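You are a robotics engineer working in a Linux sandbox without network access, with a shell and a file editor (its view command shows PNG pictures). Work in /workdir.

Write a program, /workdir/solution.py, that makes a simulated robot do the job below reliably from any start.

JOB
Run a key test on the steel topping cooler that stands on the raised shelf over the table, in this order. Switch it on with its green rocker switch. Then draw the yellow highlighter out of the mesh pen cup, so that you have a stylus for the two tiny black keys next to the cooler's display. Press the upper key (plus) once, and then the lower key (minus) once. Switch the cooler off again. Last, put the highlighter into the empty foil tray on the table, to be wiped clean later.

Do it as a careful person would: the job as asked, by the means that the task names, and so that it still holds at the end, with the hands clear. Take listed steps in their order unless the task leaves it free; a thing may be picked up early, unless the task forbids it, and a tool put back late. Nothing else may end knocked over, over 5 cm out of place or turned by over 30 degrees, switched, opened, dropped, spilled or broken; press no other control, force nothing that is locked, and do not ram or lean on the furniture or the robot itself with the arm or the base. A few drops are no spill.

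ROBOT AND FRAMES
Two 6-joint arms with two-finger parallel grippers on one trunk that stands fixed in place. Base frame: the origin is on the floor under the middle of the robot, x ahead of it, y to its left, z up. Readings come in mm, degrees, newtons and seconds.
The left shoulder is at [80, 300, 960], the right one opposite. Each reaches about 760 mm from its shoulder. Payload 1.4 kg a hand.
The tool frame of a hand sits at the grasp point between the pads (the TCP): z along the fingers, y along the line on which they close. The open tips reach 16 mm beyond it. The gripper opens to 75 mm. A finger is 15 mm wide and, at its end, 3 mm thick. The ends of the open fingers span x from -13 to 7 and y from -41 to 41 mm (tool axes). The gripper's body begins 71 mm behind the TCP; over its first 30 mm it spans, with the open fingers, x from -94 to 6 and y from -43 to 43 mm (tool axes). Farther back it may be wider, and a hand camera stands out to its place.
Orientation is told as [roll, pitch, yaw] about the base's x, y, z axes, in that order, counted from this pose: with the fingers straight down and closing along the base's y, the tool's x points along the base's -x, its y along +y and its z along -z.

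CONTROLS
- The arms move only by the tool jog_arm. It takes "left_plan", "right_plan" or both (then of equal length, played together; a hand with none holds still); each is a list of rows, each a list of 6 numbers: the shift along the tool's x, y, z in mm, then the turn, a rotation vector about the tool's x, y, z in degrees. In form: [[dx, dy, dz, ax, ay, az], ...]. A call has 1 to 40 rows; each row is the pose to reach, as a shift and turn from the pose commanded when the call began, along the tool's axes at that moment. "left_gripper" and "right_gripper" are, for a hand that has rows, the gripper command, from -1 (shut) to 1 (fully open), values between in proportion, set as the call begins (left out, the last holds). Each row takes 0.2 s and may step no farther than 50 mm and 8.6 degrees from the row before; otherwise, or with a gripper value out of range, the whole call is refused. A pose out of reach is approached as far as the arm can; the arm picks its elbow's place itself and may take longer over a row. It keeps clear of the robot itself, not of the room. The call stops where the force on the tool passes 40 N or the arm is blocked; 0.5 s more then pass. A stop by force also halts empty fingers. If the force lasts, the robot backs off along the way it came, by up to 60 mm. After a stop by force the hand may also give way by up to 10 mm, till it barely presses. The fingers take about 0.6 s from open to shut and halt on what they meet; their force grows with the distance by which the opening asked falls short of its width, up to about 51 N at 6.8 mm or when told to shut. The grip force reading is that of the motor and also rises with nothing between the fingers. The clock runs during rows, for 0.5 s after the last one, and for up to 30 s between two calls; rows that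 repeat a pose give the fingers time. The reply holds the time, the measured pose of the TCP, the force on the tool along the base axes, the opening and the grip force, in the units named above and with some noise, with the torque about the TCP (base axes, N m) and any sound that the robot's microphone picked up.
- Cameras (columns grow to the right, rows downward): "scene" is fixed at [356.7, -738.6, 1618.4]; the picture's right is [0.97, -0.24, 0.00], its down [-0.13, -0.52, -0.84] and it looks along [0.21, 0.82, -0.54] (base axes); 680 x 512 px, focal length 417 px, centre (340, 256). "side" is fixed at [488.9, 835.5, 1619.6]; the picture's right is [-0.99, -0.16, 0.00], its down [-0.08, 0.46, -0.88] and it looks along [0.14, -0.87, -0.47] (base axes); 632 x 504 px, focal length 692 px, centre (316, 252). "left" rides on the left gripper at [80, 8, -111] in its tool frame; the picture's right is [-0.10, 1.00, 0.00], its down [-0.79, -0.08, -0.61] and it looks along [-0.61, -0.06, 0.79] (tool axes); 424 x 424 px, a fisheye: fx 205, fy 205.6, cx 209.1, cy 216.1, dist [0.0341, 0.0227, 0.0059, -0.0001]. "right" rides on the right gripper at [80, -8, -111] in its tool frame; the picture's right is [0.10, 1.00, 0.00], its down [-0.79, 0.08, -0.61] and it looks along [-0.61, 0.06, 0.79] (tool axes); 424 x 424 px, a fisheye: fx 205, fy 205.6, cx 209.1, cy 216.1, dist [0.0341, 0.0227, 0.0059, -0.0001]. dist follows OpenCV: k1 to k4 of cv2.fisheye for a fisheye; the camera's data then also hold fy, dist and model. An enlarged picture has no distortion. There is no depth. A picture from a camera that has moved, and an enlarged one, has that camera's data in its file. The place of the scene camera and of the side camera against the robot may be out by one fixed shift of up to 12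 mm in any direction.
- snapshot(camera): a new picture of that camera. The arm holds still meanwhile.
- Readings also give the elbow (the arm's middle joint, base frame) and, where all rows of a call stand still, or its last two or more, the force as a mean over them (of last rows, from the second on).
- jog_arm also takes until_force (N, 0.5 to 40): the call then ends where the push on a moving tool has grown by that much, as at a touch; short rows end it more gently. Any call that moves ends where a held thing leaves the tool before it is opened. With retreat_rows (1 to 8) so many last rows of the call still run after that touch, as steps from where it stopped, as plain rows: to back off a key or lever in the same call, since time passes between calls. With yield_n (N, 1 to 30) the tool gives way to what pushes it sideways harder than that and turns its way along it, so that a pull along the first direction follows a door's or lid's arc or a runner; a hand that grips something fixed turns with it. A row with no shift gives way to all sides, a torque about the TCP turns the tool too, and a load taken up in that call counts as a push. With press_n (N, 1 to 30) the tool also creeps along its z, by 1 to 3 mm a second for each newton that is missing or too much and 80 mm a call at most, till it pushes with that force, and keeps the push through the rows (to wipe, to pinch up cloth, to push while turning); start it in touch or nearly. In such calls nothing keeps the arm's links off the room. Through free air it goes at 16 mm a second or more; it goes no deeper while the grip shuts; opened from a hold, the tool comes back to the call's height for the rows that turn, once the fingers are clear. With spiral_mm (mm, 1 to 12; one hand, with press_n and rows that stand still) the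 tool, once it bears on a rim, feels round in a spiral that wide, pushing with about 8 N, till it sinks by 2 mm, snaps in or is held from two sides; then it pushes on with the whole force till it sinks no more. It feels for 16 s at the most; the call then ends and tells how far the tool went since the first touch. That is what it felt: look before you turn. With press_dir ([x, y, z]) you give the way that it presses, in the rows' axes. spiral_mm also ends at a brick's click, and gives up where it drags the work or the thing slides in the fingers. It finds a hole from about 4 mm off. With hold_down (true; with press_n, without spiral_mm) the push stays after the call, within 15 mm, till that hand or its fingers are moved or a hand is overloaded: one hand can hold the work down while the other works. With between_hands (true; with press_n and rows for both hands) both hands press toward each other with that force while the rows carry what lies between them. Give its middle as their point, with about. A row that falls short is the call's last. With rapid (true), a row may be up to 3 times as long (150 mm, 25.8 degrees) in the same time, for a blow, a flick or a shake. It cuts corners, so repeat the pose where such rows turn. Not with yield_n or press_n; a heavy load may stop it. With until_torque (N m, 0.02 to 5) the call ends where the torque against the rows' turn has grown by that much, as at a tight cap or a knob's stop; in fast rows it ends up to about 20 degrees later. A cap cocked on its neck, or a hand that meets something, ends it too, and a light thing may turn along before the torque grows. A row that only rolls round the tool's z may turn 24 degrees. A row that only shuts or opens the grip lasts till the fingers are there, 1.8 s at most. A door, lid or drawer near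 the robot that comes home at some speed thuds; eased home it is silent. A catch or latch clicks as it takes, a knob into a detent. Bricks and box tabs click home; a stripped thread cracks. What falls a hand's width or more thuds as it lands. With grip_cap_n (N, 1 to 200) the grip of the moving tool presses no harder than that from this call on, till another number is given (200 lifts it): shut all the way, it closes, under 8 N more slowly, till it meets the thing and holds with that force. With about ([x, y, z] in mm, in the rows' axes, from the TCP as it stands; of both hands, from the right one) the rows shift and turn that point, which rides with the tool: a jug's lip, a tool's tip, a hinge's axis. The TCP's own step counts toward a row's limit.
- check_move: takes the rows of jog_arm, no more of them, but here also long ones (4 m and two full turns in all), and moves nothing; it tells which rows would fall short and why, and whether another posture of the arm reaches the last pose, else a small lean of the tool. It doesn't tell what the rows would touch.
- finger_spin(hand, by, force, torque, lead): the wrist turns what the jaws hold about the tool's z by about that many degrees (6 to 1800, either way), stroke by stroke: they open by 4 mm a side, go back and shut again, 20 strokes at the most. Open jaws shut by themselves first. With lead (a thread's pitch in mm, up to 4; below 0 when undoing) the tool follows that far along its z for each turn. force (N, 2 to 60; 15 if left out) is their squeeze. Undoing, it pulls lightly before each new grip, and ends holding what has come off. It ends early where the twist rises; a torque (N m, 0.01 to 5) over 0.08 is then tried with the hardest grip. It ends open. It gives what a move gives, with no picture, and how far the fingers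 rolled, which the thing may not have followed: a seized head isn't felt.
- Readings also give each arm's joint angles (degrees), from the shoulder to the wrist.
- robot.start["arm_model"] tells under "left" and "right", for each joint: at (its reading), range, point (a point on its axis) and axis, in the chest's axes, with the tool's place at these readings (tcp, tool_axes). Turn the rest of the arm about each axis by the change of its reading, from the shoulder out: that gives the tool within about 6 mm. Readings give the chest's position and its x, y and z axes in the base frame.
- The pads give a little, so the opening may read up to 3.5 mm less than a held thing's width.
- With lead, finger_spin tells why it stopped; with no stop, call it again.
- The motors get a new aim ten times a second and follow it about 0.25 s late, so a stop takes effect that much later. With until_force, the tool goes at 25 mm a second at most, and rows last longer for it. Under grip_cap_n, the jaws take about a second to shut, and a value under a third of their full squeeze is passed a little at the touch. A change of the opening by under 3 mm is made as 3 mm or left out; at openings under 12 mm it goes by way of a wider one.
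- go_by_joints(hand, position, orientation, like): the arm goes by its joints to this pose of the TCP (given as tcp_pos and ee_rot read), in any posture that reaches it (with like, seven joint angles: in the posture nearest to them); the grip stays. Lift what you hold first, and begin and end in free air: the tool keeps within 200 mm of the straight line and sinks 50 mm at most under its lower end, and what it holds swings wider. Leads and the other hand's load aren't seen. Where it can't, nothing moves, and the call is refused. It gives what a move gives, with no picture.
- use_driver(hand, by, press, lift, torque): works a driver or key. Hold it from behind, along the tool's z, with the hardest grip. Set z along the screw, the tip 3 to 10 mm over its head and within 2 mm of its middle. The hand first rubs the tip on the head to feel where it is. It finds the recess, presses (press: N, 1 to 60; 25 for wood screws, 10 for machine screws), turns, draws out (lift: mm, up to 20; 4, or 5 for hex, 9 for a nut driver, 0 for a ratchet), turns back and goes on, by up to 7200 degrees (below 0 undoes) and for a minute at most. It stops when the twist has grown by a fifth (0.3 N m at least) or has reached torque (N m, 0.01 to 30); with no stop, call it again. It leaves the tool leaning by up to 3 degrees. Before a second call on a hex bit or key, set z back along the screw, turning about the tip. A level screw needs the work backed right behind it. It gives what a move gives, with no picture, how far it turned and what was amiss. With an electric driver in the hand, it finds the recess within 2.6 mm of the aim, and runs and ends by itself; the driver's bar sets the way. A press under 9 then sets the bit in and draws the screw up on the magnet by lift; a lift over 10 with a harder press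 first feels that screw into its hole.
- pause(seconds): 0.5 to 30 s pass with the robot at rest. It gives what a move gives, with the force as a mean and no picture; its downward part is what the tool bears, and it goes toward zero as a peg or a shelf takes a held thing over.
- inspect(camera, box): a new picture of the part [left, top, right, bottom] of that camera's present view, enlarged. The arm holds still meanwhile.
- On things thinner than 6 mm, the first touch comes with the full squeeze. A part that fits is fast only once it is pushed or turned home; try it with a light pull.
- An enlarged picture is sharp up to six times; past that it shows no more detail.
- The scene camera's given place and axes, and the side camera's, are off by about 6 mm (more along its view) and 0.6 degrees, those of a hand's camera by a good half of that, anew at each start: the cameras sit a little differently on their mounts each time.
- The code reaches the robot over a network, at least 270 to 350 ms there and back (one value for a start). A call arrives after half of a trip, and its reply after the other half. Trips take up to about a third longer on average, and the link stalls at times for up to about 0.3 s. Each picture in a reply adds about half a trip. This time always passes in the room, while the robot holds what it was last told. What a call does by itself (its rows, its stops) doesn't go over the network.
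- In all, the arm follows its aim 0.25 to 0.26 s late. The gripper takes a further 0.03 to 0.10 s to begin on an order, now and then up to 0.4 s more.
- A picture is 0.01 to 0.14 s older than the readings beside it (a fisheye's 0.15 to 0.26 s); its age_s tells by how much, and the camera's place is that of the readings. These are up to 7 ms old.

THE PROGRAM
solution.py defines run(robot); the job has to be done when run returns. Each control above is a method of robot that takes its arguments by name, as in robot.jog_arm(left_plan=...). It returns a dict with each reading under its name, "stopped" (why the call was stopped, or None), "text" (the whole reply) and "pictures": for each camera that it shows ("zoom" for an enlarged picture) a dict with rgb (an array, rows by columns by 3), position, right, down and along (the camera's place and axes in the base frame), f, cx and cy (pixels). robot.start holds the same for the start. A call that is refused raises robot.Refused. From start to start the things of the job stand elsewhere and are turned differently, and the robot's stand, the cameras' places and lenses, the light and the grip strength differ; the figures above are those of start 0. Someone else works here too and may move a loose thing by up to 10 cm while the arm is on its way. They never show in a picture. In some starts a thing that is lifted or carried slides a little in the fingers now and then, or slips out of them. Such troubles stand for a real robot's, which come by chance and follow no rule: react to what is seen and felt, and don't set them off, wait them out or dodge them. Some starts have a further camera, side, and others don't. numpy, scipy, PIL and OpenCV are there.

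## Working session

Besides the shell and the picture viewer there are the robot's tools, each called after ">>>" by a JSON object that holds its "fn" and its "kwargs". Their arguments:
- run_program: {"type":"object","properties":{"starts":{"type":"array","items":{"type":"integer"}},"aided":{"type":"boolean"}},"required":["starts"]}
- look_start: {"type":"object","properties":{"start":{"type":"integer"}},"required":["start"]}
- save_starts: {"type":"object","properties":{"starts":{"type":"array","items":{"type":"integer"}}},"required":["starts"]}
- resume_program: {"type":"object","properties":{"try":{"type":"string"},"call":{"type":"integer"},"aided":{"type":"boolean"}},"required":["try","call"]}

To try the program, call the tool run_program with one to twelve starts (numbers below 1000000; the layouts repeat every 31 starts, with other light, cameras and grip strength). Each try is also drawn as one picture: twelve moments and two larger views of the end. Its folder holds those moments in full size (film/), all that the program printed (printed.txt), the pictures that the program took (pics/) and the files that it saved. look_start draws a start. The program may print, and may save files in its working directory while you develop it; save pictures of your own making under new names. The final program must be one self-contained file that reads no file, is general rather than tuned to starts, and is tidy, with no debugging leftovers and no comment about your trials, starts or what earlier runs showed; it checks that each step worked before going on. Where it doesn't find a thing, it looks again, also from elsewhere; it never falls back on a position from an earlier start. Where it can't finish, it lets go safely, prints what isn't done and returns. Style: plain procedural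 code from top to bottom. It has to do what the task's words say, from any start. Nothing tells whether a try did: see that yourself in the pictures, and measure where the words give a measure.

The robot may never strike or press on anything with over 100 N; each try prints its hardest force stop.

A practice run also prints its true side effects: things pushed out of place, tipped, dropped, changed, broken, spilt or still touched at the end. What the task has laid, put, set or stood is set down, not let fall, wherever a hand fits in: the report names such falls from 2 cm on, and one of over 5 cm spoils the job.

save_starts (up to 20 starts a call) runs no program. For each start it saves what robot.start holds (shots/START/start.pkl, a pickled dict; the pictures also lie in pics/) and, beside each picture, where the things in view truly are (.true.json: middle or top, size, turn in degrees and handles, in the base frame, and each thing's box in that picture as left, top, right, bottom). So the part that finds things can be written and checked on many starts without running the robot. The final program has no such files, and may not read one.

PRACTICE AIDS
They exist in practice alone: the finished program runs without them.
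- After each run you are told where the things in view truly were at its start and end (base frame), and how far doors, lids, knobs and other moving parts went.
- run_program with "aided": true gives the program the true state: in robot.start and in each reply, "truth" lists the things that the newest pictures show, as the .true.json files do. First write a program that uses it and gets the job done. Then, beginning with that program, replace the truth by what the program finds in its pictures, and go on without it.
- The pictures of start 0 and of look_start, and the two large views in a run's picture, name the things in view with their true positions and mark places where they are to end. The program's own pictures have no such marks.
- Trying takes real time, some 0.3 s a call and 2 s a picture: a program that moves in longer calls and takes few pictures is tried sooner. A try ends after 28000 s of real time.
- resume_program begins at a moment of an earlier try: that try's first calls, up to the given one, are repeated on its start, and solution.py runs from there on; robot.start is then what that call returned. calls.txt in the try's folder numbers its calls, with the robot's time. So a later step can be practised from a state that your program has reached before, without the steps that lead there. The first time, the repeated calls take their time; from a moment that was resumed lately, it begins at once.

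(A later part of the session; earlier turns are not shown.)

```bash
cd /workdir && cat src/d_tray.py src/e_move.py src/f_panel.py
```

```text
# ---------------------------------------------------------------- the tray in pictures
# Its frame lies in the middle of its floor, x along it.

TRAY_RIM = np.array([99.0, 64.0, 42.0])
TRAY_FLOOR = np.array([80.0, 45.0])
PLAIN_RIM = 0.58


def search_tray(picture, frame, spread):
    """The tray's pose, up to spread (x, y) from a frame on the table, and how plainly its rim shows (0 to 1)."""
    cell = 1.5
    half = int((length(spread) + 125) / cell)
    size = 2 * half + 1
    cells = grid([0], np.arange(-half, half + 1), np.arange(-half, half + 1))[:, ::-1] * cell
    uv = pixels(picture, carry(inv(picture["pose"]) @ frame, cells + TRAY_RIM * UP)).reshape(size, size, 2)
    top = cv2.remap(np.log(colours(picture) + 30), uv.astype(np.float32), None, cv2.INTER_CUBIC)
    down, across = np.gradient(cv2.GaussianBlur(top, (0, 0), 0.6), axis=(0, 1))
    doubled = ndimage.gaussian_filter(((across + 1j * down) ** 2).mean(2), 1.0) * inside(picture, uv, 4)
    strength, heading = np.abs(doubled) / (np.abs(doubled) + 0.012 ** 2), np.angle(doubled)
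    allowed = (box_distance(cells[:, :2], spread) < 0).reshape(size, size).astype(np.float32)
    best = (frame, 0.0)
    for yaw in np.arange(-90, 90, 1.5):
        level = cv2.getRotationMatrix2D((half, half), yaw, 1)
        agree = np.cos(heading - np.float32(np.radians(2 * yaw)))
        score = cv2.warpAffine(allowed, level, (size, size))
        for axis, sign in ((0, 1), (1, -1)):
            edges = cv2.warpAffine(strength * cv2.pow(np.maximum(sign * agree, 0), 6), level, (size, size))
            side = ndimage.uniform_filter1d(edges, int(2 * (TRAY_RIM[1 - axis] - 16) / cell), axis)
            side = ndimage.maximum_filter1d(side, 3, 1 - axis).clip(0)
            away = round(TRAY_RIM[axis] / cell)
            score = score * np.roll(side, away, 1 - axis) * np.roll(side, -away, 1 - axis)
        if score.max() ** 0.25 > best[1]:
            best = (frame @ pose(turn(yaw * UP), [0, 0, 0]) @ shift(cells[score.argmax()]), score.max() ** 0.25)
    return best


# ---------------------------------------------------------------- the robot's state and its calibration

HANDS = ("left", "right")
FRICTION_BAND = np.array([0.22, 0.65, 0.5, 0.45, 0.3, 0.2])
STIFFNESS = np.array([80.0, 80, 80, 10, 10, 10])


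class Stuck(Exception):
    """A step could not be done."""


class Stopped(Stuck):
    """A move was cut short."""


def new_rig(robot):
    rig = dict(robot=robot, reading=robot.start, panel=None, cup=None, tray=None, pen=None, holder=None, grasp=None,
               sights=[], setbacks=0, heard="", random=np.random.default_rng(0))
    for hand in HANDS:
        rig[hand] = arm_geometry(robot.start, hand)
        mount = inv(read_tool(rig, hand)) @ camera_pose(robot.start["pictures"][hand])
        rig[hand].update(mount=mount, offsets=np.zeros(6), mount_error=np.zeros(6), foot_error=np.zeros(3),
                         command=None, fingertips=[], lag=np.outer([-1, 1], FRICTION_BAND))
    return rig


def other(hand):
    return HANDS[hand == "left"]


def nearer_hand(rig, frame):
    return min(HANDS, key=lambda hand: length(frame[:3, 3] - rig[hand]["foot"]))


def read_tool(rig, hand):
    R = Rotation.from_euler("xyz", rig["reading"][hand + "_ee_rot"], degrees=True).as_matrix()
    return pose(R @ FINGERS_DOWN, rig["reading"][hand + "_tcp_pos"])


def opening(rig, hand):
    return rig["reading"][hand + "_grip_width"]


def jacobian(arm, q, point=(0, 0, 0)):
    """mm that a point of the tool moves for a degree of each joint."""
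    places = np.stack([carry(forward(arm, q + nudge), point) for nudge in 0.01 * np.eye(7, 6)], -1)
    return (places[..., :6] - places[..., 6:]) / 0.01


def joints(rig, hand):
    """The true joint angles: the readings, sharpened by the read tool position, plus the calibrated offsets."""
    arm = rig[hand]
    q = np.array(rig["reading"][hand + "_joint angles"], float)[JOINTS]
    J = jacobian(arm, q)
    miss = read_tool(rig, hand)[:3, 3] + arm["foot_error"] - forward(arm, q)[:3, 3]
    return q + J.T @ np.linalg.solve(J @ J.T + 4 * np.eye(3), miss) + arm["offsets"]


def tool_pose(rig, hand):
    return forward(rig[hand], joints(rig, hand))


def mount(rig, hand):
    return rig[hand]["mount"] @ step(rig[hand]["mount_error"])


def listen(rig, reply):
    rig["heard"] += " ".join(line for line in reply["text"].splitlines() if line.startswith("heard"))
    return reply


def photograph(rig, camera, around=None, margin=8):
    """A picture, enlarged round these points of the room if given; its "pose" is the camera's best known pose."""
    lens = rig["robot"].start["pictures"][camera]
    place = tool_pose(rig, camera) @ mount(rig, camera) if camera in HANDS else camera_pose(lens)
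    if around is None:
        picture = listen(rig, rig["robot"].snapshot(camera=camera))["pictures"][camera]
    else:
        uv = pixels(lens, carry(inv(place), around))
        size = np.array(lens["rgb"].shape[1::-1])
        half = np.clip(np.ptp(uv, axis=0).max() / 2 + margin, 30, 120)
        middle = np.clip((uv.min(0) + uv.max(0)) / 2, half, size - half)
        box = [int(v) for v in np.r_[middle - half, middle + half]]
        picture = listen(rig, rig["robot"].inspect(camera=camera, box=box))["pictures"]["zoom"]
    return dict(picture, pose=place)


def calibrate(rig):
    """Fit each arm's joint offsets, camera mount and foot, and the panel's place, to all that has been seen of them."""
    def unpack(x):
        return dict(left=np.split(x[:15], [6, 12]), right=np.split(x[15:30], [6, 12])), pose(turn(x[33] * UP), x[30:33])

    def misses(x):
        errors, panel = unpack(x)
        out = [[(panel[2, 3] - ROCKER_Z) / 2], x[:30] / np.tile([0.8, 1, 1, 2.5, 2.5, 3, 3, 3, 5, 0.3, 0.3, 0.3, 12, 6, 5], 2)]
        for hand in HANDS:
            if rig[hand]["fingertips"]:
                seen = np.median(rig[hand]["fingertips"], 0)
                out.append((carry(rig[hand]["mount"] @ step(errors[hand][1]), seen) - FINGERTIP) / 0.2)
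        for hand, q, seen, weight in rig["sights"]:
            arm, (offsets, mount_error, foot_error) = rig[hand], errors[hand]
            camera = shift(foot_error - arm["foot_error"]) @ forward(arm, q + offsets) @ arm["mount"] @ step(mount_error)
            out.append(weight @ step_of(inv(camera @ seen) @ panel))
        return np.concatenate(out)

    parts = ("offsets", "mount_error", "foot_error")
    x = np.concatenate([rig[hand][part] for hand in HANDS for part in parts] + [step_of(rig["panel"])[[0, 1, 2, 5]]])
    errors, rig["panel"] = unpack(least_squares(misses, x, loss="soft_l1", f_scale=2.5).x)
    for hand in HANDS:
        rig[hand].update(zip(parts, errors[hand]), foot=rig[hand]["foot"] - rig[hand]["foot_error"] + errors[hand][2])


# ---------------------------------------------------------------- keeping clear

HAND_BALLS = np.array([[-19, -20, -92, 26], [-19, 20, -92, 26], [-69, -20, -92, 26], [-69, 20, -92, 26],
                       [-44, 0, -125, 36], [-44, 0, -166, 46], [10, 0, -125, 14], [45, 0, -120, 14], [82, 0, -116, 24]])
FINGER_BALLS = np.array([[0, 1, 11, 5], [3, 2, 2, 6], [-8, 2, 4, 6], [-17, 2, -4, 6], [1, 5, -12, 9], [-14, 5, -15, 9],
                         [-28, 5, -19, 9], [-3, 10, -32, 13], [-26, 10, -35, 13], [-48, 9, -41, 13],
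                         [-8, 14, -55, 18], [-40, 14, -58, 18], [-74, 12, -56, 17]])
FURNITURE = [([-4, -208, -142], [420, 1100, 330]), ([-64, -205, -185], [420, 1100, -126]),
             ([-64, -200, -400], [-20, -150, -142]), ([-314, -2500, -445], [450, 1500, -400]),
             ([-65, -1090, -400], [420, -685, -280]), ([110, -1090, -400], [420, -685, 0])]
STAND = [([-130, -390, 0], [130, 390, 895]), ([-90, -70, 0], [70, 70, 1800])]
ABOVE_THINGS = TABLE_Z + 128


def balls(rig, hand, q, width=None):
    """Balls (centres and radii) that cover the arm, the hand and what it holds."""
    arm = rig[hand]
    half = (opening(rig, hand) if width is None else width) / 2
    own = [HAND_BALLS] + [(FINGER_BALLS + [0, half, 0, 0]) * [1, side, 1, 1] for side in (-1, 1)]
    if rig["holder"] == hand:
        own.append(np.c_[carry(rig["grasp"], grid([-5, 5], [0], np.linspace(-52, 52, 8))), np.full(16, 7)])
    own = np.concatenate(own)
    bones = skeleton(arm, q)
    along = np.array([[0.5, 0.5, 0, 0], [0, 1, 0, 0], [0, 0.75, 0.25, 0], [0, 0.5, 0.5, 0], [0, 0.25, 0.75, 0], [0, 0, 1, 0]])
    short = unit(bones[..., 3, :] - bones[..., 2, :])
    motor = bones[..., 3, :] + 55 * np.cross(short, unit(np.cross(UP, bones[..., 0, :] - arm["foot"])))
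    centres = np.concatenate([along @ bones, motor[..., None, :], carry(forward(arm, q), own[:, :3])], -2)
    return centres, np.r_[np.full(7, 42), own[:, 3]]


def vessel_gaps(rig, points):
    """How far points are from the walls of the cup and the tray."""
    found = np.full(points.shape[:-1], np.inf)
    for frame, half, rounding, height in ((rig["cup"], [0, 0], 41, CUP_HEIGHT), (rig["tray"], TRAY_RIM[:2] - 22, 18, TRAY_RIM[2])):
        if frame is not None:
            local = carry(inv(frame), points)
            aside, above = box_distance(local[..., :2], half) - rounding, np.maximum(local[..., 2] - height, 0)
            found = np.minimum(found, np.hypot(aside, above) - 3)
    return found


def gaps(rig, hand, q, width=None, beside=None, high=False):
    """For each ball of an arm in these postures, the gap to the room and to the other arm (in the postures beside).

    With high, all the space in which loose things may stand on the table counts as taken.
    The fingertips and the highlighter, which are meant to touch things, are given 10 mm of grace.
    """
    centres, radii = balls(rig, hand, q, width)
    others, sizes = balls(rig, other(hand), joints(rig, other(hand)) if beside is None else beside,
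                          None if beside is None else width)
    found = [(length(centres[..., None, :] - others[..., None, :, :]) - sizes).min(-1), vessel_gaps(rig, centres)]
    boxes = [(np.eye(4), box) for box in STAND] + [(rig["panel"], box) for box in FURNITURE]
    for frame, box in boxes + [(rig["pen"], [-PEN_HALF, PEN_HALF])]:
        if frame is not None:
            found.append(box_distance(carry(inv(frame), centres) - np.mean(box, 0), np.ptp(box, axis=0) / 2))
    if high:
        found.append(centres[..., 2] - ABOVE_THINGS)
    return np.min(found, 0) - radii + 10 * (radii < 10)


def cheapest(cost, allowed):
    """The number of the cheapest choice of finite cost that passes a test (of many numbers at once), or None."""
    order = np.argsort(cost)[:min(np.isfinite(cost).sum(), 15000)]
    for first in range(0, len(order), 200):
        part = order[first:first + 200]
        passed = part[allowed(part)]
        if len(passed):
            return passed[0]
    return None


def strain(spare):
    """The cost of a posture with so many degrees to spare."""
    return np.where(spare > 5, 40 / np.maximum(spare, 1), np.inf)


def best_pose(rig, hand, poses, cost, room, **options):
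    """The number of the cheapest pose that the arm can take with so much room, or None."""
    q, spare = inverse(rig[hand], poses)
    return cheapest(cost + strain(spare), lambda part: gaps(rig, hand, q[part], **options).min(-1) > room)


def route(rig, hand, goal):
    """Postures that lead to the goal with room to spare, by way of one more if the straight way is tight."""
    start = joints(rig, hand)
    wanted = {high: np.minimum(gaps(rig, hand, np.array([start, goal]), high=high).min(0) - 4, 35) for high in (True, False)}

    def clear(*way):
        points = np.concatenate([np.linspace(a, b, 25) for a, b in zip(way, way[1:])])
        return all((gaps(rig, hand, points, high=high) >= least).all() for high, least in wanted.items())

    if clear(start, goal):
        return [goal]
    vias = (start + (goal - start) * rig["random"].random((500, 1))
            + rig["random"].normal(size=(500, 6)) * [15, 22, 22, 25, 15, 15])
    vias = np.clip(vias, rig[hand]["limits"][:, 0] + 8, rig[hand]["limits"][:, 1] - 8)
    for via in vias[np.argsort(length(vias - start) + length(vias - goal))]:
        if clear(start, via) and clear(via, goal):
            return [via, goal]
    raise Stuck("the arm has no clear way")


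# ---------------------------------------------------------------- moving

def jog(rig, hand, rows, width=None, **options):
    if width is not None:
        options[hand + "_gripper"] = float(np.clip(width / 37.5 - 1, -1, 1))
    options[hand + "_plan"] = np.asarray(rows, float).tolist()
    rig["reading"] = listen(rig, rig["robot"].jog_arm(**options))
    return rig["reading"]


def set_fingers(rig, hand, width, grip_cap_n=200):
    return jog(rig, hand, np.zeros((3, 6)), width, grip_cap_n=grip_cap_n)


def check_hold(rig):
    if rig["holder"] and opening(rig, rig["holder"]) < 8:
        rig["holder"] = None
        raise Stuck("the highlighter slipped out of the fingers")


def anchor(rig, hand):
    """Command the pose where the hand is, so that the commanded pose, which rows count from, is known."""
    arm = rig[hand]
    arm["command"] = joints(rig, hand) - arm["offsets"]
    try:
        rig["reading"] = rig["robot"].go_by_joints(
            hand=hand, position=rig["reading"][hand + "_tcp_pos"], orientation=rig["reading"][hand + "_ee_rot"],
            like=rig["reading"][hand + "_joint angles"])
    except rig["robot"].Refused:
        pass


def command(rig, hand, aims, pace=35.0):
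    """Lead the motors' aim through these joint angles, at up to pace mm a row."""
    arm = rig[hand]
    way = [arm["command"]]
    for aim in aims:
        aim = np.clip(aim - arm["offsets"], arm["limits"][:, 0] + 1, arm["limits"][:, 1] - 1)
        fine = np.linspace(way[-1], aim, 41)
        moves = step_of(inv(forward(arm, fine[:-1])) @ forward(arm, fine[1:]))
        count = int(40 * max(length(moves[:, :3]).max() / pace, length(moves[:, 3:]).max() / 7,
                             np.abs(aim - way[-1]).max() / 360)) + 1
        way += list(np.linspace(way[-1], aim, count + 1)[1:])
    way.append(way[-1])
    for first in range(1, len(way), 40):
        part = np.array(way[first:first + 40])
        reply = jog(rig, hand, step_of(inv(forward(arm, arm["command"])) @ forward(arm, part)))
        arm["command"] = part[-1]
        if reply["stopped"] or "out of reach" in reply["text"]:
            anchor(rig, hand)
            check_hold(rig)
            raise Stopped("the arm was stopped")
        check_hold(rig)


def spring(rig, hand):
    """How far each joint's aim is ahead of the joint."""
    return rig[hand]["command"] + rig[hand]["offsets"] - joints(rig, hand)


def friction_lead(arm, turns, lead):
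    """How far each joint's aim has to be ahead for these turns; a joint that stands still keeps the lead that it has."""
    return np.where(np.abs(turns) < 0.03, lead, np.choose(turns > 0, arm["lag"]))


def follow(rig, hand, postures, pace=35.0, learn=True):
    """Move through postures, and learn from where the joints stop how far friction holds them back."""
    way, aims, lead = [joints(rig, hand)] + list(postures), [], spring(rig, hand)
    for before, after in zip(way, way[1:]):
        had, lead = lead, friction_lead(rig[hand], after - before, lead)
        aims += [before + lead, after + lead] if np.abs(lead - had).max() > 0.3 else [after + lead]
    command(rig, hand, aims, pace)
    for lag, sign in zip(rig[hand]["lag"], (-1, 1)):
        moved = learn & (sign * (way[-1] - way[-2]) >= 0.03)
        lag += 0.6 * moved * (sign * np.clip(sign * spring(rig, hand), -FRICTION_BAND, 3 * FRICTION_BAND) - lag)


def travel(rig, hand, goal):
    """Go to a posture or a pose through free air."""
    follow(rig, hand, route(rig, hand, goal if np.ndim(goal) == 1 else inverse(rig[hand], goal)[0]))


def straight(rig, hand, start, end, pace):
    """Postures along the straight way between two poses."""
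    move = step_of(inv(start) @ end)
    count = int(max(length(move[:3]) / pace, length(move[3:]) / 5)) + 1
    return inverse(rig[hand], start @ step(np.linspace(0 * move, move, count + 1)[1:]))[0]


def glide(rig, hand, T, pace=10.0, learn=True):
    """Move the tool to a pose in a straight line, at pace mm a row."""
    follow(rig, hand, straight(rig, hand, tool_pose(rig, hand), T, pace), learn=learn)


def aim_camera(rig, hand, target, distance, bearing=0.0):
    """Take a hand to where its camera looks down on a place, from so many degrees aside if it can. False if it can't."""
    toward = target - rig[hand]["foot"]
    yaw, pitch, back = grid(np.arange(-48, 49, 8), np.arange(10, 91, 8), distance + np.arange(0, 400, 15)).T
    R = turn((yaw + np.degrees(np.arctan2(toward[1], toward[0])))[:, None] * UP) @ turn(pitch[:, None] * LEFT) @ FINGERS_AHEAD
    poses = pose(R, target) @ shift(back[:, None] * [0.1, 0, -1] - mount(rig, hand)[:3, 3])
    best = best_pose(rig, hand, poses, back / 40 + np.abs(yaw - bearing) / 10 + np.abs(pitch - 66) / 12, 30, high=True)
    if best is not None:
        travel(rig, hand, poses[best])
    return best is not None


def viewpoints(rig):
    """Cameras that overlook the table: the fixed ones, unless they keep failing, then the hands', at one place after another."""
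    if not rig["holder"]:
        clear_hands(rig)
    if rig["setbacks"] % 4 < 3:
        yield from (camera for camera in rig["robot"].start["pictures"] if camera not in HANDS)
    for y in (-400, -50, -650, 250):
        target = on_table(rig, -150, y)[:3, 3]
        for hand in sorted(HANDS, key=lambda hand: length(target - rig[hand]["foot"])):
            if aim_camera(rig, hand, target, 380):
                yield hand
                withdraw(rig, hand)

# ---------------------------------------------------------------- finding the cooler

def lookout(rig, hand, bearing=0.0):
    """A drawn-in posture with the camera facing the room."""
    return np.array([bearing * rig[hand]["signs"][0], -35, 118, 17, 90, 0])


def withdraw(rig, hand):
    if np.abs(joints(rig, hand) - lookout(rig, hand)).max() > 8:
        travel(rig, hand, lookout(rig, hand))


def raise_hands(rig):
    for hand in HANDS:
        anchor(rig, hand)
    for hand in HANDS:
        T = tool_pose(rig, hand)
        if T[2, 3] < ABOVE_THINGS:
            glide(rig, hand, pose(turn([0, -25, 0]) @ T[:3, :3], T[:3, 3] + [-10, 0, 170]), 25)
        withdraw(rig, hand)


def sight_panel(rig, hand, doubt=8.0, learn=True):
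    """Measure the panel with a hand's camera. Gives the tool's pose as the panel tells it, or None."""
    picture = photograph(rig, hand)
    guess = inv(picture["pose"]) @ rig["panel"]
    if doubt > 20:
        guess, doubt = search_panel(picture, picture["pose"]), 8.0
        if guess is None:
            return None
    if opening(rig, hand) > 60:
        tips = fit_fingers(picture, inv(rig[hand]["mount"]), opening(rig, hand))
        rig[hand]["fingertips"] += [] if tips is None else [tips]
    if length(guess[:3, 3]) > 330:
        picture = photograph(rig, hand, carry(picture["pose"] @ guess, np.r_[PANEL_LIGHT, VENTS - 9]))
    centres, radii = balls(rig, hand, joints(rig, hand))
    centres = carry(inv(picture["pose"]), centres)
    found = fit_panel(picture, guess, doubt, (centres, radii * (length(centres) > 90)))
    if found is None:
        return None
    seen, information = found
    if learn:
        spread = 4 * np.linalg.inv(information + 1e-4 * np.eye(6)) + np.diag(np.square([1, 1, 1, 0.25, 0.25, 0.25]))
        weight = np.linalg.cholesky(np.linalg.inv(spread)).T
        rig["sights"].append((hand, joints(rig, hand) - rig[hand]["offsets"], seen, weight))
        calibrate(rig)
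    return rig["panel"] @ inv(mount(rig, hand) @ seen)


def find_panel(rig):
    for hand, bearing in (("left", 0), ("right", 0), ("left", 45), ("right", -45), ("left", -35), ("right", 35),
                          ("left", 20), ("right", -20), ("left", 75), ("right", -75)):
        travel(rig, hand, lookout(rig, hand, bearing))
        picture = photograph(rig, hand)
        seen = search_panel(picture, picture["pose"])
        if seen is not None:
            rig["panel"] = picture["pose"] @ seen
            if sight_panel(rig, hand, 15) is not None:
                return
            rig["panel"] = None
    raise Stuck("the cooler's panel was not found")


def learn_arm(rig, hand):
    """Look at the panel from several postures, which tells the arm's true joint angles and its camera's place."""
    middle = carry(rig["panel"], [0, -50, -30])
    toward = unit((middle - rig[hand]["foot"]) * [1, 1, 0])
    distance = length((middle - rig[hand]["foot"])[:2])
    seen = 0
    for back, height, pitch, swing, roll in ((230, 0, 20, 0, 0), (180, -110, 5, -20, -60), (150, 10, -10, 0, -90),
                                             (170, -20, -5, 20, 70), (140, -30, -12, 0, 0)):
        R = turn(swing * UP) @ axes(toward, np.cross(UP, toward)) @ turn([0, pitch, 0]) @ turn([0, 0, roll])
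        backs = back + np.arange(0, 700, 10.0)
        reach = np.minimum(distance, 760) - backs
        places = np.c_[rig[hand]["foot"][:2] + reach[:, None] * toward[:2], np.full(len(backs), middle[2] + height)]
        best = best_pose(rig, hand, pose(R, places), np.where(reach > 300, backs, np.inf), 45, high=True)
        if best is not None:
            travel(rig, hand, pose(R, places[best]))
            seen += sight_panel(rig, hand, 40 if seen < 2 else 15) is not None
    return seen >= 2
```

```bash
cd /workdir && cat src/g_pen.py
```

```text
# ---------------------------------------------------------------- taking the highlighter
# A grasp is told by which end it is near, its spin round the highlighter and a twist off that spin, its distance
# from the middle, the slant between fingers and highlighter, and a skew that the shutting fingers turn square.

END, SPIN, TWIST, OFFSET, SLANT, SKEW = np.r_[
    grid([0, 180], [0, 90, 180, 270], [0, -14, 14], [20, 40, 47], np.arange(-100, 121, 5), [0]),
    grid([0, 180], [0, 90, 180, 270], [0], [25], np.arange(-100, 121, 5), [-40, -20, 20, 40])].T
GRASPS = (pose(turn(END[:, None] * AHEAD) @ turn((SPIN + TWIST)[:, None] * UP), [0, 0, 0])
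          @ pose(turn(SKEW[:, None] * AHEAD) @ turn(-SLANT[:, None] * LEFT), -OFFSET[:, None] * UP)
          @ shift(-np.interp(abs(SLANT), [39, 75], [0, 11])[:, None] * UP))
BY_THE_END = (OFFSET == 47) & (abs(SLANT - 25) <= 25)
AWKWARD = abs(TWIST) / 4 + abs(SKEW) / 5 + np.where(BY_THE_END, abs(SLANT - 22) / 10 + SPIN % 180 / 30, 100 + (SLANT > 0))


def note_pen(rig, pen):
    """Remember where the loose highlighter is and, till it is first taken, the cup on whose rim it leans."""
    rig["pen"] = shift(max(TABLE_Z - carry(pen, CORNERS * PEN_HALF)[:, 2].min(), 0) * UP) @ pen
    if rig["grasp"] is None and upright(pen):
        up = pen[:3, 2] / pen[2, 2]
        rim = pen[:3, 3] + up * (TABLE_Z + CUP_HEIGHT - pen[2, 3])
        rig["cup"] = shift(rim - 24 * unit(up - UP) - CUP_HEIGHT * UP)


def find_pen(rig):
    """Seek the loose highlighter on the open strip of the table in front of the shelf."""
    for camera in viewpoints(rig):
        picture = photograph(rig, camera)
        eye = picture["pose"][:3, 3]
        for patch in yellow_patches(picture, 4):
            way = room_rays(picture, patch.mean(0))
            spot = eye + way * (TABLE_Z + 50 - eye[2]) / min(way[2], -0.05)
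            if box_distance(carry(inv(rig["panel"]), spot)[:2] - [-150, -200], [220, 700]) > 0:
                continue
            zoom = photograph(rig, camera, spot + 70 * CORNERS)
            for part in yellow_patches(zoom, 7 * zoom["f"] / length(spot - eye))[:2]:
                found = search_pen([(zoom, part)], rig["grasp"] is None)
                if found:
                    return note_pen(rig, found[0])
    raise Stuck("the highlighter was not found")


def sight_pen(rig, hand, guess, doubt):
    """A picture from a hand's camera and the highlighter's patch in it, if it lies within doubt mm of the guess."""
    picture = photograph(rig, hand, carry(guess, CORNERS * (PEN_HALF + doubt / 2)))
    eye = picture["pose"][:3, 3]
    patches = [patch for patch in yellow_patches(picture, 7 * picture["f"] / length(guess[:3, 3] - eye))
               if passing(guess, eye, room_rays(picture, patch.mean(0, keepdims=True)))[0] < doubt]
    if not patches:
        raise Stuck("the highlighter isn't where it was")
    return picture, np.concatenate([patch for patch in patches if len(patch) > 0.1 * len(patches[0])])


def view_pen(rig, hand, guess, doubt):
    picture, patch = sight_pen(rig, hand, guess, doubt)
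    view = graze(picture, core(picture, patch, 0)) if rig["holder"] else loose_view(picture, patch, guess)
    if not view:
        raise Stuck("the highlighter doesn't show plainly")
    return view


def measure_grasp(rig):
    """See how the highlighter sits between the pads, which keep two of its faces square. Gives how far it has slid."""
    hand, corners = rig["holder"], carry(rig["grasp"], CORNERS * PEN_HALF)
    R = rig["grasp"][:3, :3]
    across = max([AHEAD, LEFT, -AHEAD, -LEFT], key=lambda face: R[1] @ face)
    guess = tool_pose(rig, hand) @ pose(turn(np.degrees(np.cross(R @ across, LEFT))) @ R, rig["grasp"][:3, 3] * [1, 0, 1])
    sigma = np.r_[np.where(across, 0.4, 5), np.where(across, 8, 0.4)]
    pen, _, share = fit_pen([view_pen(rig, hand, guess, 25)], guess, sigma)
    if share < 0.5:
        raise Stuck("the highlighter doesn't sit square in the fingers")
    rig["grasp"] = inv(tool_pose(rig, hand)) @ pen
    return length(carry(rig["grasp"], CORNERS * PEN_HALF) - corners).max()


def check_grasp(rig):
    if measure_grasp(rig) > 15:
        raise Stuck("the highlighter has slid in the fingers")


def close_on_pen(rig, hand, pen, number, views, sigma, play):
    """Come up to the highlighter by eye, with so much play on either side, and shut the fingers on it."""
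    width = 2 * PEN_HALF[int(SPIN[number] % 180 == 0)]
    set_fingers(rig, hand, width + 2 * play)
    glide(rig, hand, pen @ GRASPS[number] @ shift(-60 * UP))
    for back in (34, 0, 0, 0, None):
        seen, _, share = fit_pen(views + [view_pen(rig, hand, pen, 20)], pen, sigma)
        if share < 0.45 or length(seen[:3, 3] - pen[:3, 3]) > 25:
            raise Stuck("the highlighter has moved")
        pen = seen
        if back is None or length(step_of(inv(tool_pose(rig, hand)) @ pen @ GRASPS[number])[:3]) < 2.5:
            break
        aim = pen @ GRASPS[number] @ shift(-back * UP)
        glide(rig, hand, aim, 6)
        if carry(inv(aim), tool_pose(rig, hand)[:3, 3])[2] < -10:
            raise Stuck("something is in the fingers' way")
    set_fingers(rig, hand, 0)
    if not -3.5 < opening(rig, hand) - width < 1:
        set_fingers(rig, hand, width + 2 * play)
        raise Stuck("the fingers missed the highlighter")
    return inv(tool_pose(rig, hand)) @ pen


def plan_pick(rig, hand):
    """The number of the best grasp on the loose highlighter, or None; and the way to lift it."""
    arm, pen = rig[hand], rig["pen"]
    along, poses = pen[:3, 2], pen @ GRASPS
    cost = AWKWARD + np.where(poses[:, 2, 2] < -0.3, 0, np.inf) + np.abs(np.abs(SLANT) - 90 + 70 * abs(along[2])) / 60
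    cost += rig["random"].uniform(0, rig["setbacks"] / 2, len(cost))
    if upright(pen):
        room, lifts = rig, [112 * unit(UP + 0.8 * along * along[2])]
    else:
        room, lifts = dict(rig, tray=None), [135 * UP - out * rig["panel"][:3, 0] for out in (0, 60, 120)]
        centres, radii = balls(rig, hand, inverse(arm, poses)[0], 40)
        cost += np.interp((vessel_gaps(rig, centres) - radii).min(-1) - abs(SKEW) / 4, [-15, 15, 50], [30, 5, 0], left=np.inf)
    for lift in lifts:
        q, spare = zip(*(inverse(arm, shift(share * lift) @ poses) for share in (0, 0.5, 1)))
        best = cheapest(cost + strain(spare[0]) + strain(spare[2]),
                        lambda part: np.all([gaps(room, hand, stage[part], 40).min(-1) > 4 for stage in q], 0))
        if best is not None:
            break
    return best, shift(lift)


def pick_up(rig, hand):
    """Pick the loose highlighter up: with this hand if it can get at it, else with the one nearer to it."""
    if rig["setbacks"] % 3 == 2 or plan_pick(rig, hand)[0] is None:
        hand = nearer_hand(rig, rig["pen"])
    withdraw(rig, other(hand))
    set_fingers(rig, hand, 75)
    sightings = []
    for side in (-1, 1):
        if not aim_camera(rig, hand, rig["pen"][:3, 3], 230, side * (36 - 4 * rig["setbacks"])):
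            raise Stuck("the highlighter is out of reach")
        sightings.append(sight_pen(rig, hand, rig["pen"], 70))
    found = search_pen(sightings, rig["grasp"] is None)
    if not found:
        raise Stuck("the highlighter could not be measured")
    pen, views = found
    note_pen(rig, pen)
    if not upright(pen):
        sight_tray(rig, hand, rig["tray"], 40)
    number, lift = plan_pick(rig, hand)
    if number is None:
        raise Stuck("no grasp reaches the highlighter")
    travel(rig, hand, lift @ pen @ GRASPS[number])
    grasp = close_on_pen(rig, hand, pen, number, views, freedom(pen, 8), 9 + abs(SKEW[number]) / 4)
    rig.update(holder=hand, grasp=grasp, pen=None)
    glide(rig, hand, lift @ tool_pose(rig, hand))
    measure_grasp(rig)


def hand_over(rig):
    """Pass the highlighter to the other hand, above the table, which takes it by its free end."""
    giver, taker, random = rig["holder"], other(rig["holder"]), rig["random"]
    back = shift(-60 * UP)
    places = random.uniform([-420, -850, -220], [-150, 0, -100], (60000, 3))
    pens = rig["panel"] @ pose(Rotation.from_quat(random.normal(size=(60000, 4))).as_matrix(), places)
    giving, spare = inverse(rig[giver], pens @ inv(rig["grasp"]))
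    leaving, spare_after = inverse(rig[giver], pens @ inv(rig["grasp"]) @ back)
    cost = 2 * strain(np.minimum(spare, spare_after)) + np.maximum(-230 - places[:, 0], 0) / 25 + places[:, 2] / 100
    usable = np.isfinite(cost) & (length(pens[:, :3, 3] - rig[taker]["foot"]) < 820)
    spots, numbers = random.choice(np.flatnonzero(usable), 120000), random.choice(np.flatnonzero(AWKWARD < AWKWARD.min() + 3.2), 120000)
    taking, spare = inverse(rig[taker], pens[spots] @ GRASPS[numbers])
    coming, spare_before = inverse(rig[taker], pens[spots] @ GRASPS[numbers] @ back)

    def roomy(part):
        tests = ((taker, taking[part], giving[spots[part]]), (taker, coming[part], giving[spots[part]]),
                 (giver, giving[spots[part]], taking[part]))
        return np.all([gaps(rig, hand, q, 50, beside, high=True).min(-1) > 12 for hand, q, beside in tests], 0)

    crowding = np.maximum(70 - length(GRASPS[numbers, :3, 3] - inv(rig["grasp"])[:3, 3]), 0) / 4
    best = cheapest(cost[spots] + AWKWARD[numbers] + crowding + 2 * strain(np.minimum(spare, spare_before)), roomy)
    if best is None:
        raise Stuck("the hands can't meet to pass the highlighter")
    withdraw(rig, taker)
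    set_fingers(rig, taker, 50)
    travel(rig, giver, giving[spots[best]])
    travel(rig, taker, coming[best])
    check_grasp(rig)
    grasp = close_on_pen(rig, taker, tool_pose(rig, giver) @ rig["grasp"], numbers[best], [], [5, 5, 5, 2, 2, 1], 13)
    set_fingers(rig, giver, 50)
    rig.update(holder=taker, grasp=grasp)
    glide(rig, giver, tool_pose(rig, giver) @ back)
    withdraw(rig, giver)
    measure_grasp(rig)
```

```bash
cd /workdir && cat src/h_press.py src/i_tray.py src/z_run.py
```

```text
# ---------------------------------------------------------------- pressing

MOST_FORCE = 30.0


def stylus(rig, hand):
    """The frame, in the tool's, of the end that presses (z along it, x across its wide side), and half its width."""
    if rig["holder"] != hand:
        return shift([1, 0, 16]), 5.0
    ends = [rig["grasp"] @ pose(turn(flip * AHEAD), [0, 0, 0]) @ shift(PEN_HALF * UP) for flip in (0, 180)]
    return max(ends, key=lambda end: length(end[:3, 3])), PEN_HALF[0] - PEN_ROUNDING


def stiffness(arm, q, point):
    """The force (N) with which a point of the tool pushes for each mm that its aim lies beyond it."""
    J = np.degrees(jacobian(arm, q, point))
    return inv(J / (1000 * STIFFNESS) @ np.swapaxes(J, -1, -2) + 1e-3 * np.eye(3))


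def plan_press(rig, hand, spot):
    """The tool's pose with the stylus on a spot of the panel, its wide side level; None if there is none.

    The push should run square to the panel and along the stylus, and the elbow should be well bent.
    """
    end, half = stylus(rig, hand)
    inward, held = rig["panel"][:3, 0], rig["holder"] == hand
    yaw, pitch, roll, side = grid(np.arange(-30, 31, 3), np.arange(-15 if held else -30, 16, 3), [-14, -7, 0, 7, 14], [-90, 90]).T
    R = turn(yaw[:, None] * UP) @ turn(pitch[:, None] * LEFT) @ FINGERS_AHEAD @ turn((roll + side)[:, None] * UP)
    poses = rig["panel"] @ pose(R, spot - half * np.abs(R[:, :1, 0]) * AHEAD) @ inv(end)
    q, spare = inverse(rig[hand], shift((15 if held else 5) * inward) @ poses)
    push = unit(stiffness(rig[hand], q, end[:3, 3]) @ inward)
    lever = np.sum(np.cross(poses[:, :3, :3] @ end[:3, 3], push) * poses[:, :3, 1], 1)
    cost = (np.hypot(yaw, pitch + held * pitch) + np.abs(roll) + angle(push, inward) + 2 * np.abs(lever)) / 10
    best = best_pose(rig, hand, poses, cost + strain(spare) + (2 if held else 12) * strain(q[:, 2] - rig[hand]["limits"][2, 0]), 2)
    return None if best is None else poses[best]


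def advance(arm, q, point, way, aside, square):
    """The joints' turns that push a point of the tool a few newtons farther along a way, and steer it aside.

    square is the share of the push's sideways part that is left out, so that a point in touch doesn't skid.
    """
    J, force = jacobian(arm, q, point), stiffness(arm, q, point) @ way
    force -= square * (force @ np.cross(UP, way)) * np.cross(UP, way)
    turns = np.degrees(np.degrees(J.T @ force) / (1000 * STIFFNESS))
    turns *= min(np.clip(3.5 / (force @ way), 1.2, 4), 3 / abs(turns[2]))
    turns[:2] += np.linalg.solve(np.c_[J[:, :2], way], aside)[:2]
    return turns


def press(rig, hand, spot):
    """Lead the stylus to a spot of the panel by eye, press ever harder till it clicks, and draw back."""
    arm, panel = rig[hand], rig["panel"][:3, :3]
    inward, T = panel[:, 0], plan_press(rig, hand, spot)
    if T is None:
        raise Stuck("the panel is out of reach")
    planned, tolerance = T @ stylus(rig, hand)[0], np.array([12, 5.5] if rig["holder"] else [6, 4])
    travel(rig, hand, shift(-45 * inward) @ T)
    rig["heard"], target, force = "", None, 0
    try:
        for _ in range(30):
            if rig["holder"] and target is None:
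                check_grasp(rig)
            end, seen = stylus(rig, hand)[0], sight_panel(rig, hand, learn=False)
            if seen is None:
                raise Stuck("the panel is hidden")
            miss = (planned - seen @ end)[:3, 3] @ panel
            on_spot, clicked = np.all(np.abs(miss[1:]) < tolerance + max(miss[0] - 6, 0) / 2), "click" in rig["heard"]
            if force > MOST_FORCE or (clicked and not (on_spot and rig["holder"])):
                break
            if miss[0] > 22 or not on_spot:
                glide(rig, hand, shift(panel @ miss - 13 * inward) @ tool_pose(rig, hand), 5)
                target, force = None, 0
                continue
            if target is None:
                target, lead = joints(rig, hand), spring(rig, hand)
            square = np.interp(force, [1, 3], [0, 0.6]) if rig["holder"] else 0
            turns = advance(arm, target, end[:3, 3], inward, panel @ (miss * [0, 0.4, 0.4]), square)
            target, lead = target + turns, friction_lead(arm, turns, lead)
            if target[2] < arm["limits"][2, 0] + 1:
                break
            command(rig, hand, [target - turns + lead, target + lead], 2)
            lag = jacobian(arm, joints(rig, hand), end[:3, 3]) @ (target - joints(rig, hand))
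            force = inward @ stiffness(arm, joints(rig, hand), end[:3, 3]) @ (lag - 0.3 * inward)
            if clicked:
                break
    except Stopped:
        print("The press ended at the force limit.")
    finally:
        glide(rig, hand, shift(-45 * inward) @ tool_pose(rig, hand), 5)


def display_lit(rig, hand):
    window = carry(rig["panel"], grid([0], np.arange(-4, 46), np.arange(-60, -37)))
    picture = photograph(rig, hand, window)
    uv = pixels(picture, carry(inv(picture["pose"]), window))
    red, green, _ = (sample(channel, uv) for channel in np.moveaxis(colours(picture), 2, 0))
    return np.mean((red > 1.4 * green) & (red > green + 55)) > 0.03


def take_stylus(rig, spot=PLUS_KEY):
    """Get the highlighter into the hand nearer the panel, held so that it can press a spot."""
    hand = nearer_hand(rig, rig["panel"])
    if not rig["holder"]:
        find_pen(rig)
        number = plan_pick(rig, hand)[0]
        pick_up(rig, hand if number is not None and BY_THE_END[number] else other(hand))
    for _ in range(3):
        if rig["holder"] == hand and stylus(rig, hand)[0][2, 3] > 55 and plan_press(rig, hand, spot) is not None:
            return withdraw(rig, other(hand))
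        hand_over(rig)
    raise Stuck("the highlighter can't be held for pressing")


def switch(rig, on):
    """Flip the rocker: with the shut fingers if the hand is empty and reaches it, else with the highlighter at its edge."""
    hand, spot = nearer_hand(rig, rig["panel"]), ROCKER_ON if on else ROCKER_OFF
    if not rig["holder"]:
        set_fingers(rig, hand, 0)
    if rig["holder"] or rig["setbacks"] >= 3 or plan_press(rig, hand, spot) is None:
        spot = spot * [1, 1, 1.4]
        take_stylus(rig, spot)
    press(rig, hand, spot)
    if display_lit(rig, hand) != on:
        raise Stuck("the rocker didn't flip")


def press_key(rig, key):
    """Press a key till it has clicked once, aiming a little away from its neighbour."""
    spot = key + 3 * unit(2 * key - PLUS_KEY - MINUS_KEY)
    if "click" not in rig["heard"]:
        take_stylus(rig, spot)
        press(rig, rig["holder"], spot)
    if "click" not in rig["heard"]:
        raise Stuck("the key didn't click")

# ---------------------------------------------------------------- laying the highlighter down

def on_table(rig, x, y):
    """A frame on the table top at this place of the panel's frame."""
    return rig["panel"] @ shift([x, y, TABLE_Z - rig["panel"][2, 3]])


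def sight_tray(rig, camera, guess, doubt):
    """Measure the tray, up to doubt mm from a guess. False if it isn't there; it may show faintly if it lies as before."""
    picture = photograph(rig, camera, carry(guess, CORNERS * (TRAY_RIM + [doubt, doubt, 0])))
    tray, plain = search_tray(picture, guess, [doubt, doubt])
    known = rig["tray"]
    as_before = known is not None and length((tray - known)[:3, 3]) < 40 and abs(tray[:3, 0] @ known[:3, 1]) < 0.09
    if plain < (0.36 if as_before else PLAIN_RIM):
        return False
    rig["tray"] = tray
    return True


def find_tray(rig):
    for camera in viewpoints(rig):
        guess, _ = search_tray(photograph(rig, camera), on_table(rig, -110, -380), [190, 380])
        if sight_tray(rig, camera, guess, 40):
            return
    raise Stuck("the tray was not found")


def look_at_tray(rig, hand):
    aimed = aim_camera(rig, hand, rig["tray"][:3, 3], 290, (0, -24, 24)[rig["setbacks"] % 3])
    if not (aimed and any(sight_tray(rig, hand, rig["tray"], doubt) for doubt in (40, 130))):
        raise Stuck("the tray isn't where it was")


def overlook_tray(rig):
    """Where the scene camera sees the tray; not a number if it is hidden."""
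    picture = photograph(rig, "scene", carry(rig["tray"], CORNERS * (TRAY_RIM + [80, 80, 0])))
    tray, plain = search_tray(picture, rig["tray"], [120, 120])
    return tray[:3, 3] if plain > PLAIN_RIM else np.full(3, np.nan)


def plan_laying(rig, floor, spread):
    """The cost and the tool's poses of the gentlest way to lay the highlighter within spread (x, y) of a level frame.

    Its free end is set on the floor; then it swivels between the pads while the hand lowers the other end.
    """
    hand, grasp = rig["holder"], rig["grasp"]
    along = grasp[:3, 2] * np.sign(grasp[:3, 2] @ grasp[:3, 3])
    end = pose(axes(along, LEFT), grasp[:3, 3])
    end = end @ shift([np.abs(end[:3, 0] @ grasp[:3, :2]) @ PEN_HALF[:2], 0, PEN_HALF[2]])
    yaw, x, y = grid(np.arange(0, 360, 9), np.linspace(-0.8, 0.8, 5), [-0.6, 0, 0.6]).T
    heading = turn(yaw[:, None] * UP)
    free = spread - np.abs(heading[:, :2, :2]) @ PEN_HALF[::-2]
    margin = (free - np.abs(np.c_[x, y] * free)).min(1)
    rests = floor @ pose(heading, np.c_[np.c_[x, y] * free, 0 * x]) @ shift([PEN_HALF[2], 0, 3])
    rest, tilt, rock, swivel = grid(np.flatnonzero(margin > -12), range(0, 41, 5), range(-54, 55, 18), range(0, 91, 15)).T.astype(int)

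    def tool(to_go, chosen=slice(None)):
        R = turn((tilt + 0.7 * to_go * swivel)[chosen, None] * LEFT) @ FINGERS_AHEAD @ turn(rock[chosen, None] * UP)
        creep, swivelled = 0.15 * to_go * swivel[chosen, None] * AHEAD, turn((1 - to_go) * swivel[chosen, None] * LEFT)
        return rests[rest[chosen]] @ pose(R, creep) @ inv(end) @ pose(swivelled, 0 * UP)

    q, spare = zip(*(inverse(rig[hand], poses) for poses in (tool(0), tool(1), shift(60 * UP) @ tool(1))))
    cost = (np.interp(tilt, [0, 15, 20, 40], [0, 1.5, 4, 10]) + np.abs(rock) / 15 + swivel / 40
            + np.interp(margin[rest], [-12, 0, 20], [7, 3, 0]) + strain(np.min(spare, 0)))
    released, width = dict(rig, holder=None), opening(rig, hand) + 14
    best = cheapest(cost, lambda part: np.c_[gaps(released, hand, q[0][part], width), gaps(rig, hand, q[1][part])].min(-1) > 5)
    return (np.inf, None) if best is None else (cost[best], np.array([tool(to_go, best) for to_go in np.linspace(1, 0, 9)]))


def hover(rig, hand, T):
    """Travel to a place above a pose, clear of all loose things, drawn in as far as the arm's reach asks."""
    height, inward = grid(range(60, 141, 20), range(-100, 200, 10)).T
    poses = shift(height[:, None] * UP + inward[:, None] * unit((rig[hand]["foot"] - T[:3, 3]) * [1, 1, 0])) @ T
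    best = best_pose(rig, hand, poses, (np.abs(inward) - 2 * height) / 10, 5)
    if best is None:
        raise Stuck("there is no room above the place")
    travel(rig, hand, poses[best])


def set_down(rig, poses):
    """Lower the highlighter through these poses of the tool in a light grip, let go and lift the hand off."""
    hand, start, width = rig["holder"], tool_pose(rig, rig["holder"]), opening(rig, rig["holder"])
    glide(rig, hand, shift(60 * UP) @ poses[0])
    glide(rig, hand, poses[0], 6, learn=False)
    set_fingers(rig, hand, 0, grip_cap_n=4)
    follow(rig, hand, inverse(rig[hand], poses)[0], 5, learn=False)
    set_fingers(rig, hand, width + 14)
    rig.update(holder=None, pen=None)
    glide(rig, hand, poses[-1] @ shift(-60 * UP), 7)
    glide(rig, hand, start)


def lies_in_tray(rig):
    """Look whether the highlighter shows within the tray's rim."""
    hand = nearer_hand(rig, rig["tray"])
    look_at_tray(rig, hand)
    picture = photograph(rig, hand, carry(rig["tray"], CORNERS * (TRAY_RIM + [30, 30, 0])))
    camera = inv(rig["tray"]) @ picture["pose"]
    for patch in yellow_patches(picture, 4)[:1]:
        ways = rays(picture, patch) @ camera[:3, :3].T
        crossings = camera[:2, 3] + ways[:, :2] * (TRAY_RIM[2] - camera[2, 3]) / ways[:, 2:]
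        area = len(patch) * (length(camera[:3, 3]) / picture["f"]) ** 2
        return area > 400 and np.mean(box_distance(crossings, TRAY_RIM[:2]) < 0) > 0.9
    return False


def put_in_tray(rig):
    if rig["setbacks"]:
        find_tray(rig)
    hand = nearer_hand(rig, rig["tray"])
    if not rig["holder"]:
        if lies_in_tray(rig):
            return
        find_pen(rig)
        pick_up(rig, hand)
    if rig["holder"] != hand and plan_laying(rig, rig["tray"], TRAY_FLOOR)[0] > 5:
        hand_over(rig)
    withdraw(rig, other(rig["holder"]))
    before = overlook_tray(rig)
    look_at_tray(rig, rig["holder"])
    poses = plan_laying(rig, rig["tray"], TRAY_FLOOR)[1]
    if poses is None:
        hand_over(rig)
        raise Stuck("the tray was out of reach with that grasp")
    hover(rig, rig["holder"], poses[0])
    if length(overlook_tray(rig) - before) > 20 + 10 * rig["setbacks"]:
        raise Stuck("the tray has been moved")
    check_grasp(rig)
    set_down(rig, poses)
    if not lies_in_tray(rig):
        raise Stuck("the highlighter doesn't lie in the tray")

# ---------------------------------------------------------------- the job

def get_ready(rig):
    """Find the cooler, the highlighter and the tray, and calibrate both arms on the cooler's panel."""
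    raise_hands(rig)
    find_panel(rig)
    first = nearer_hand(rig, rig["panel"])
    for hand in (first, other(first)):
        withdraw(rig, other(hand))
        if not learn_arm(rig, hand) and hand == first:
            raise Stuck("the panel could not be measured")
    find_pen(rig)
    find_tray(rig)


def clear_hands(rig):
    for hand in HANDS:
        withdraw(rig, hand)


def back_off(rig):
    """After a setback, draw each hand back from what it is near, and take the empty ones out of the way."""
    for hand in sorted(HANDS, key=lambda hand: hand == rig["holder"]):
        if gaps(rig, hand, joints(rig, hand)).min() < 30:
            glide(rig, hand, tool_pose(rig, hand) @ shift(-60 * UP))
        if hand != rig["holder"]:
            withdraw(rig, hand)


def let_go(rig):
    """Set a held highlighter down on a free part of the table."""
    if rig["holder"]:
        poses = plan_laying(rig, on_table(rig, -190, -300) @ pose(turn(90 * UP), 0 * UP), np.array([450, 100]))[1]
        if poses is None:
            raise Stuck("there is no place to set the highlighter down")
        hover(rig, rig["holder"], poses[0])
        set_down(rig, poses)
    clear_hands(rig)


def attempt(rig, action, *arguments):
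    """Do a step, starting it anew after a setback. False if it fails again and again."""
    rig["heard"] = ""
    for rig["setbacks"] in range(8):
        try:
            if rig["setbacks"]:
                back_off(rig)
            action(rig, *arguments)
            return True
        except (Stuck, rig["robot"].Refused) as trouble:
            print("Setback:", trouble)
    return False


def run(robot):
    rig = new_rig(robot)
    steps = [("find the things", get_ready), ("switch the cooler on", switch, True),
             ("draw the highlighter", take_stylus), ("press plus", press_key, PLUS_KEY),
             ("press minus", press_key, MINUS_KEY), ("switch the cooler off", switch, False),
             ("put the highlighter into the tray", put_in_tray), ("take the hands away", clear_hands)]
    while steps and attempt(rig, *steps[0][1:]):
        steps.pop(0)
    if steps:
        attempt(rig, let_go)
        print("Not done:", ", ".join(entry[0] for entry in steps))
```

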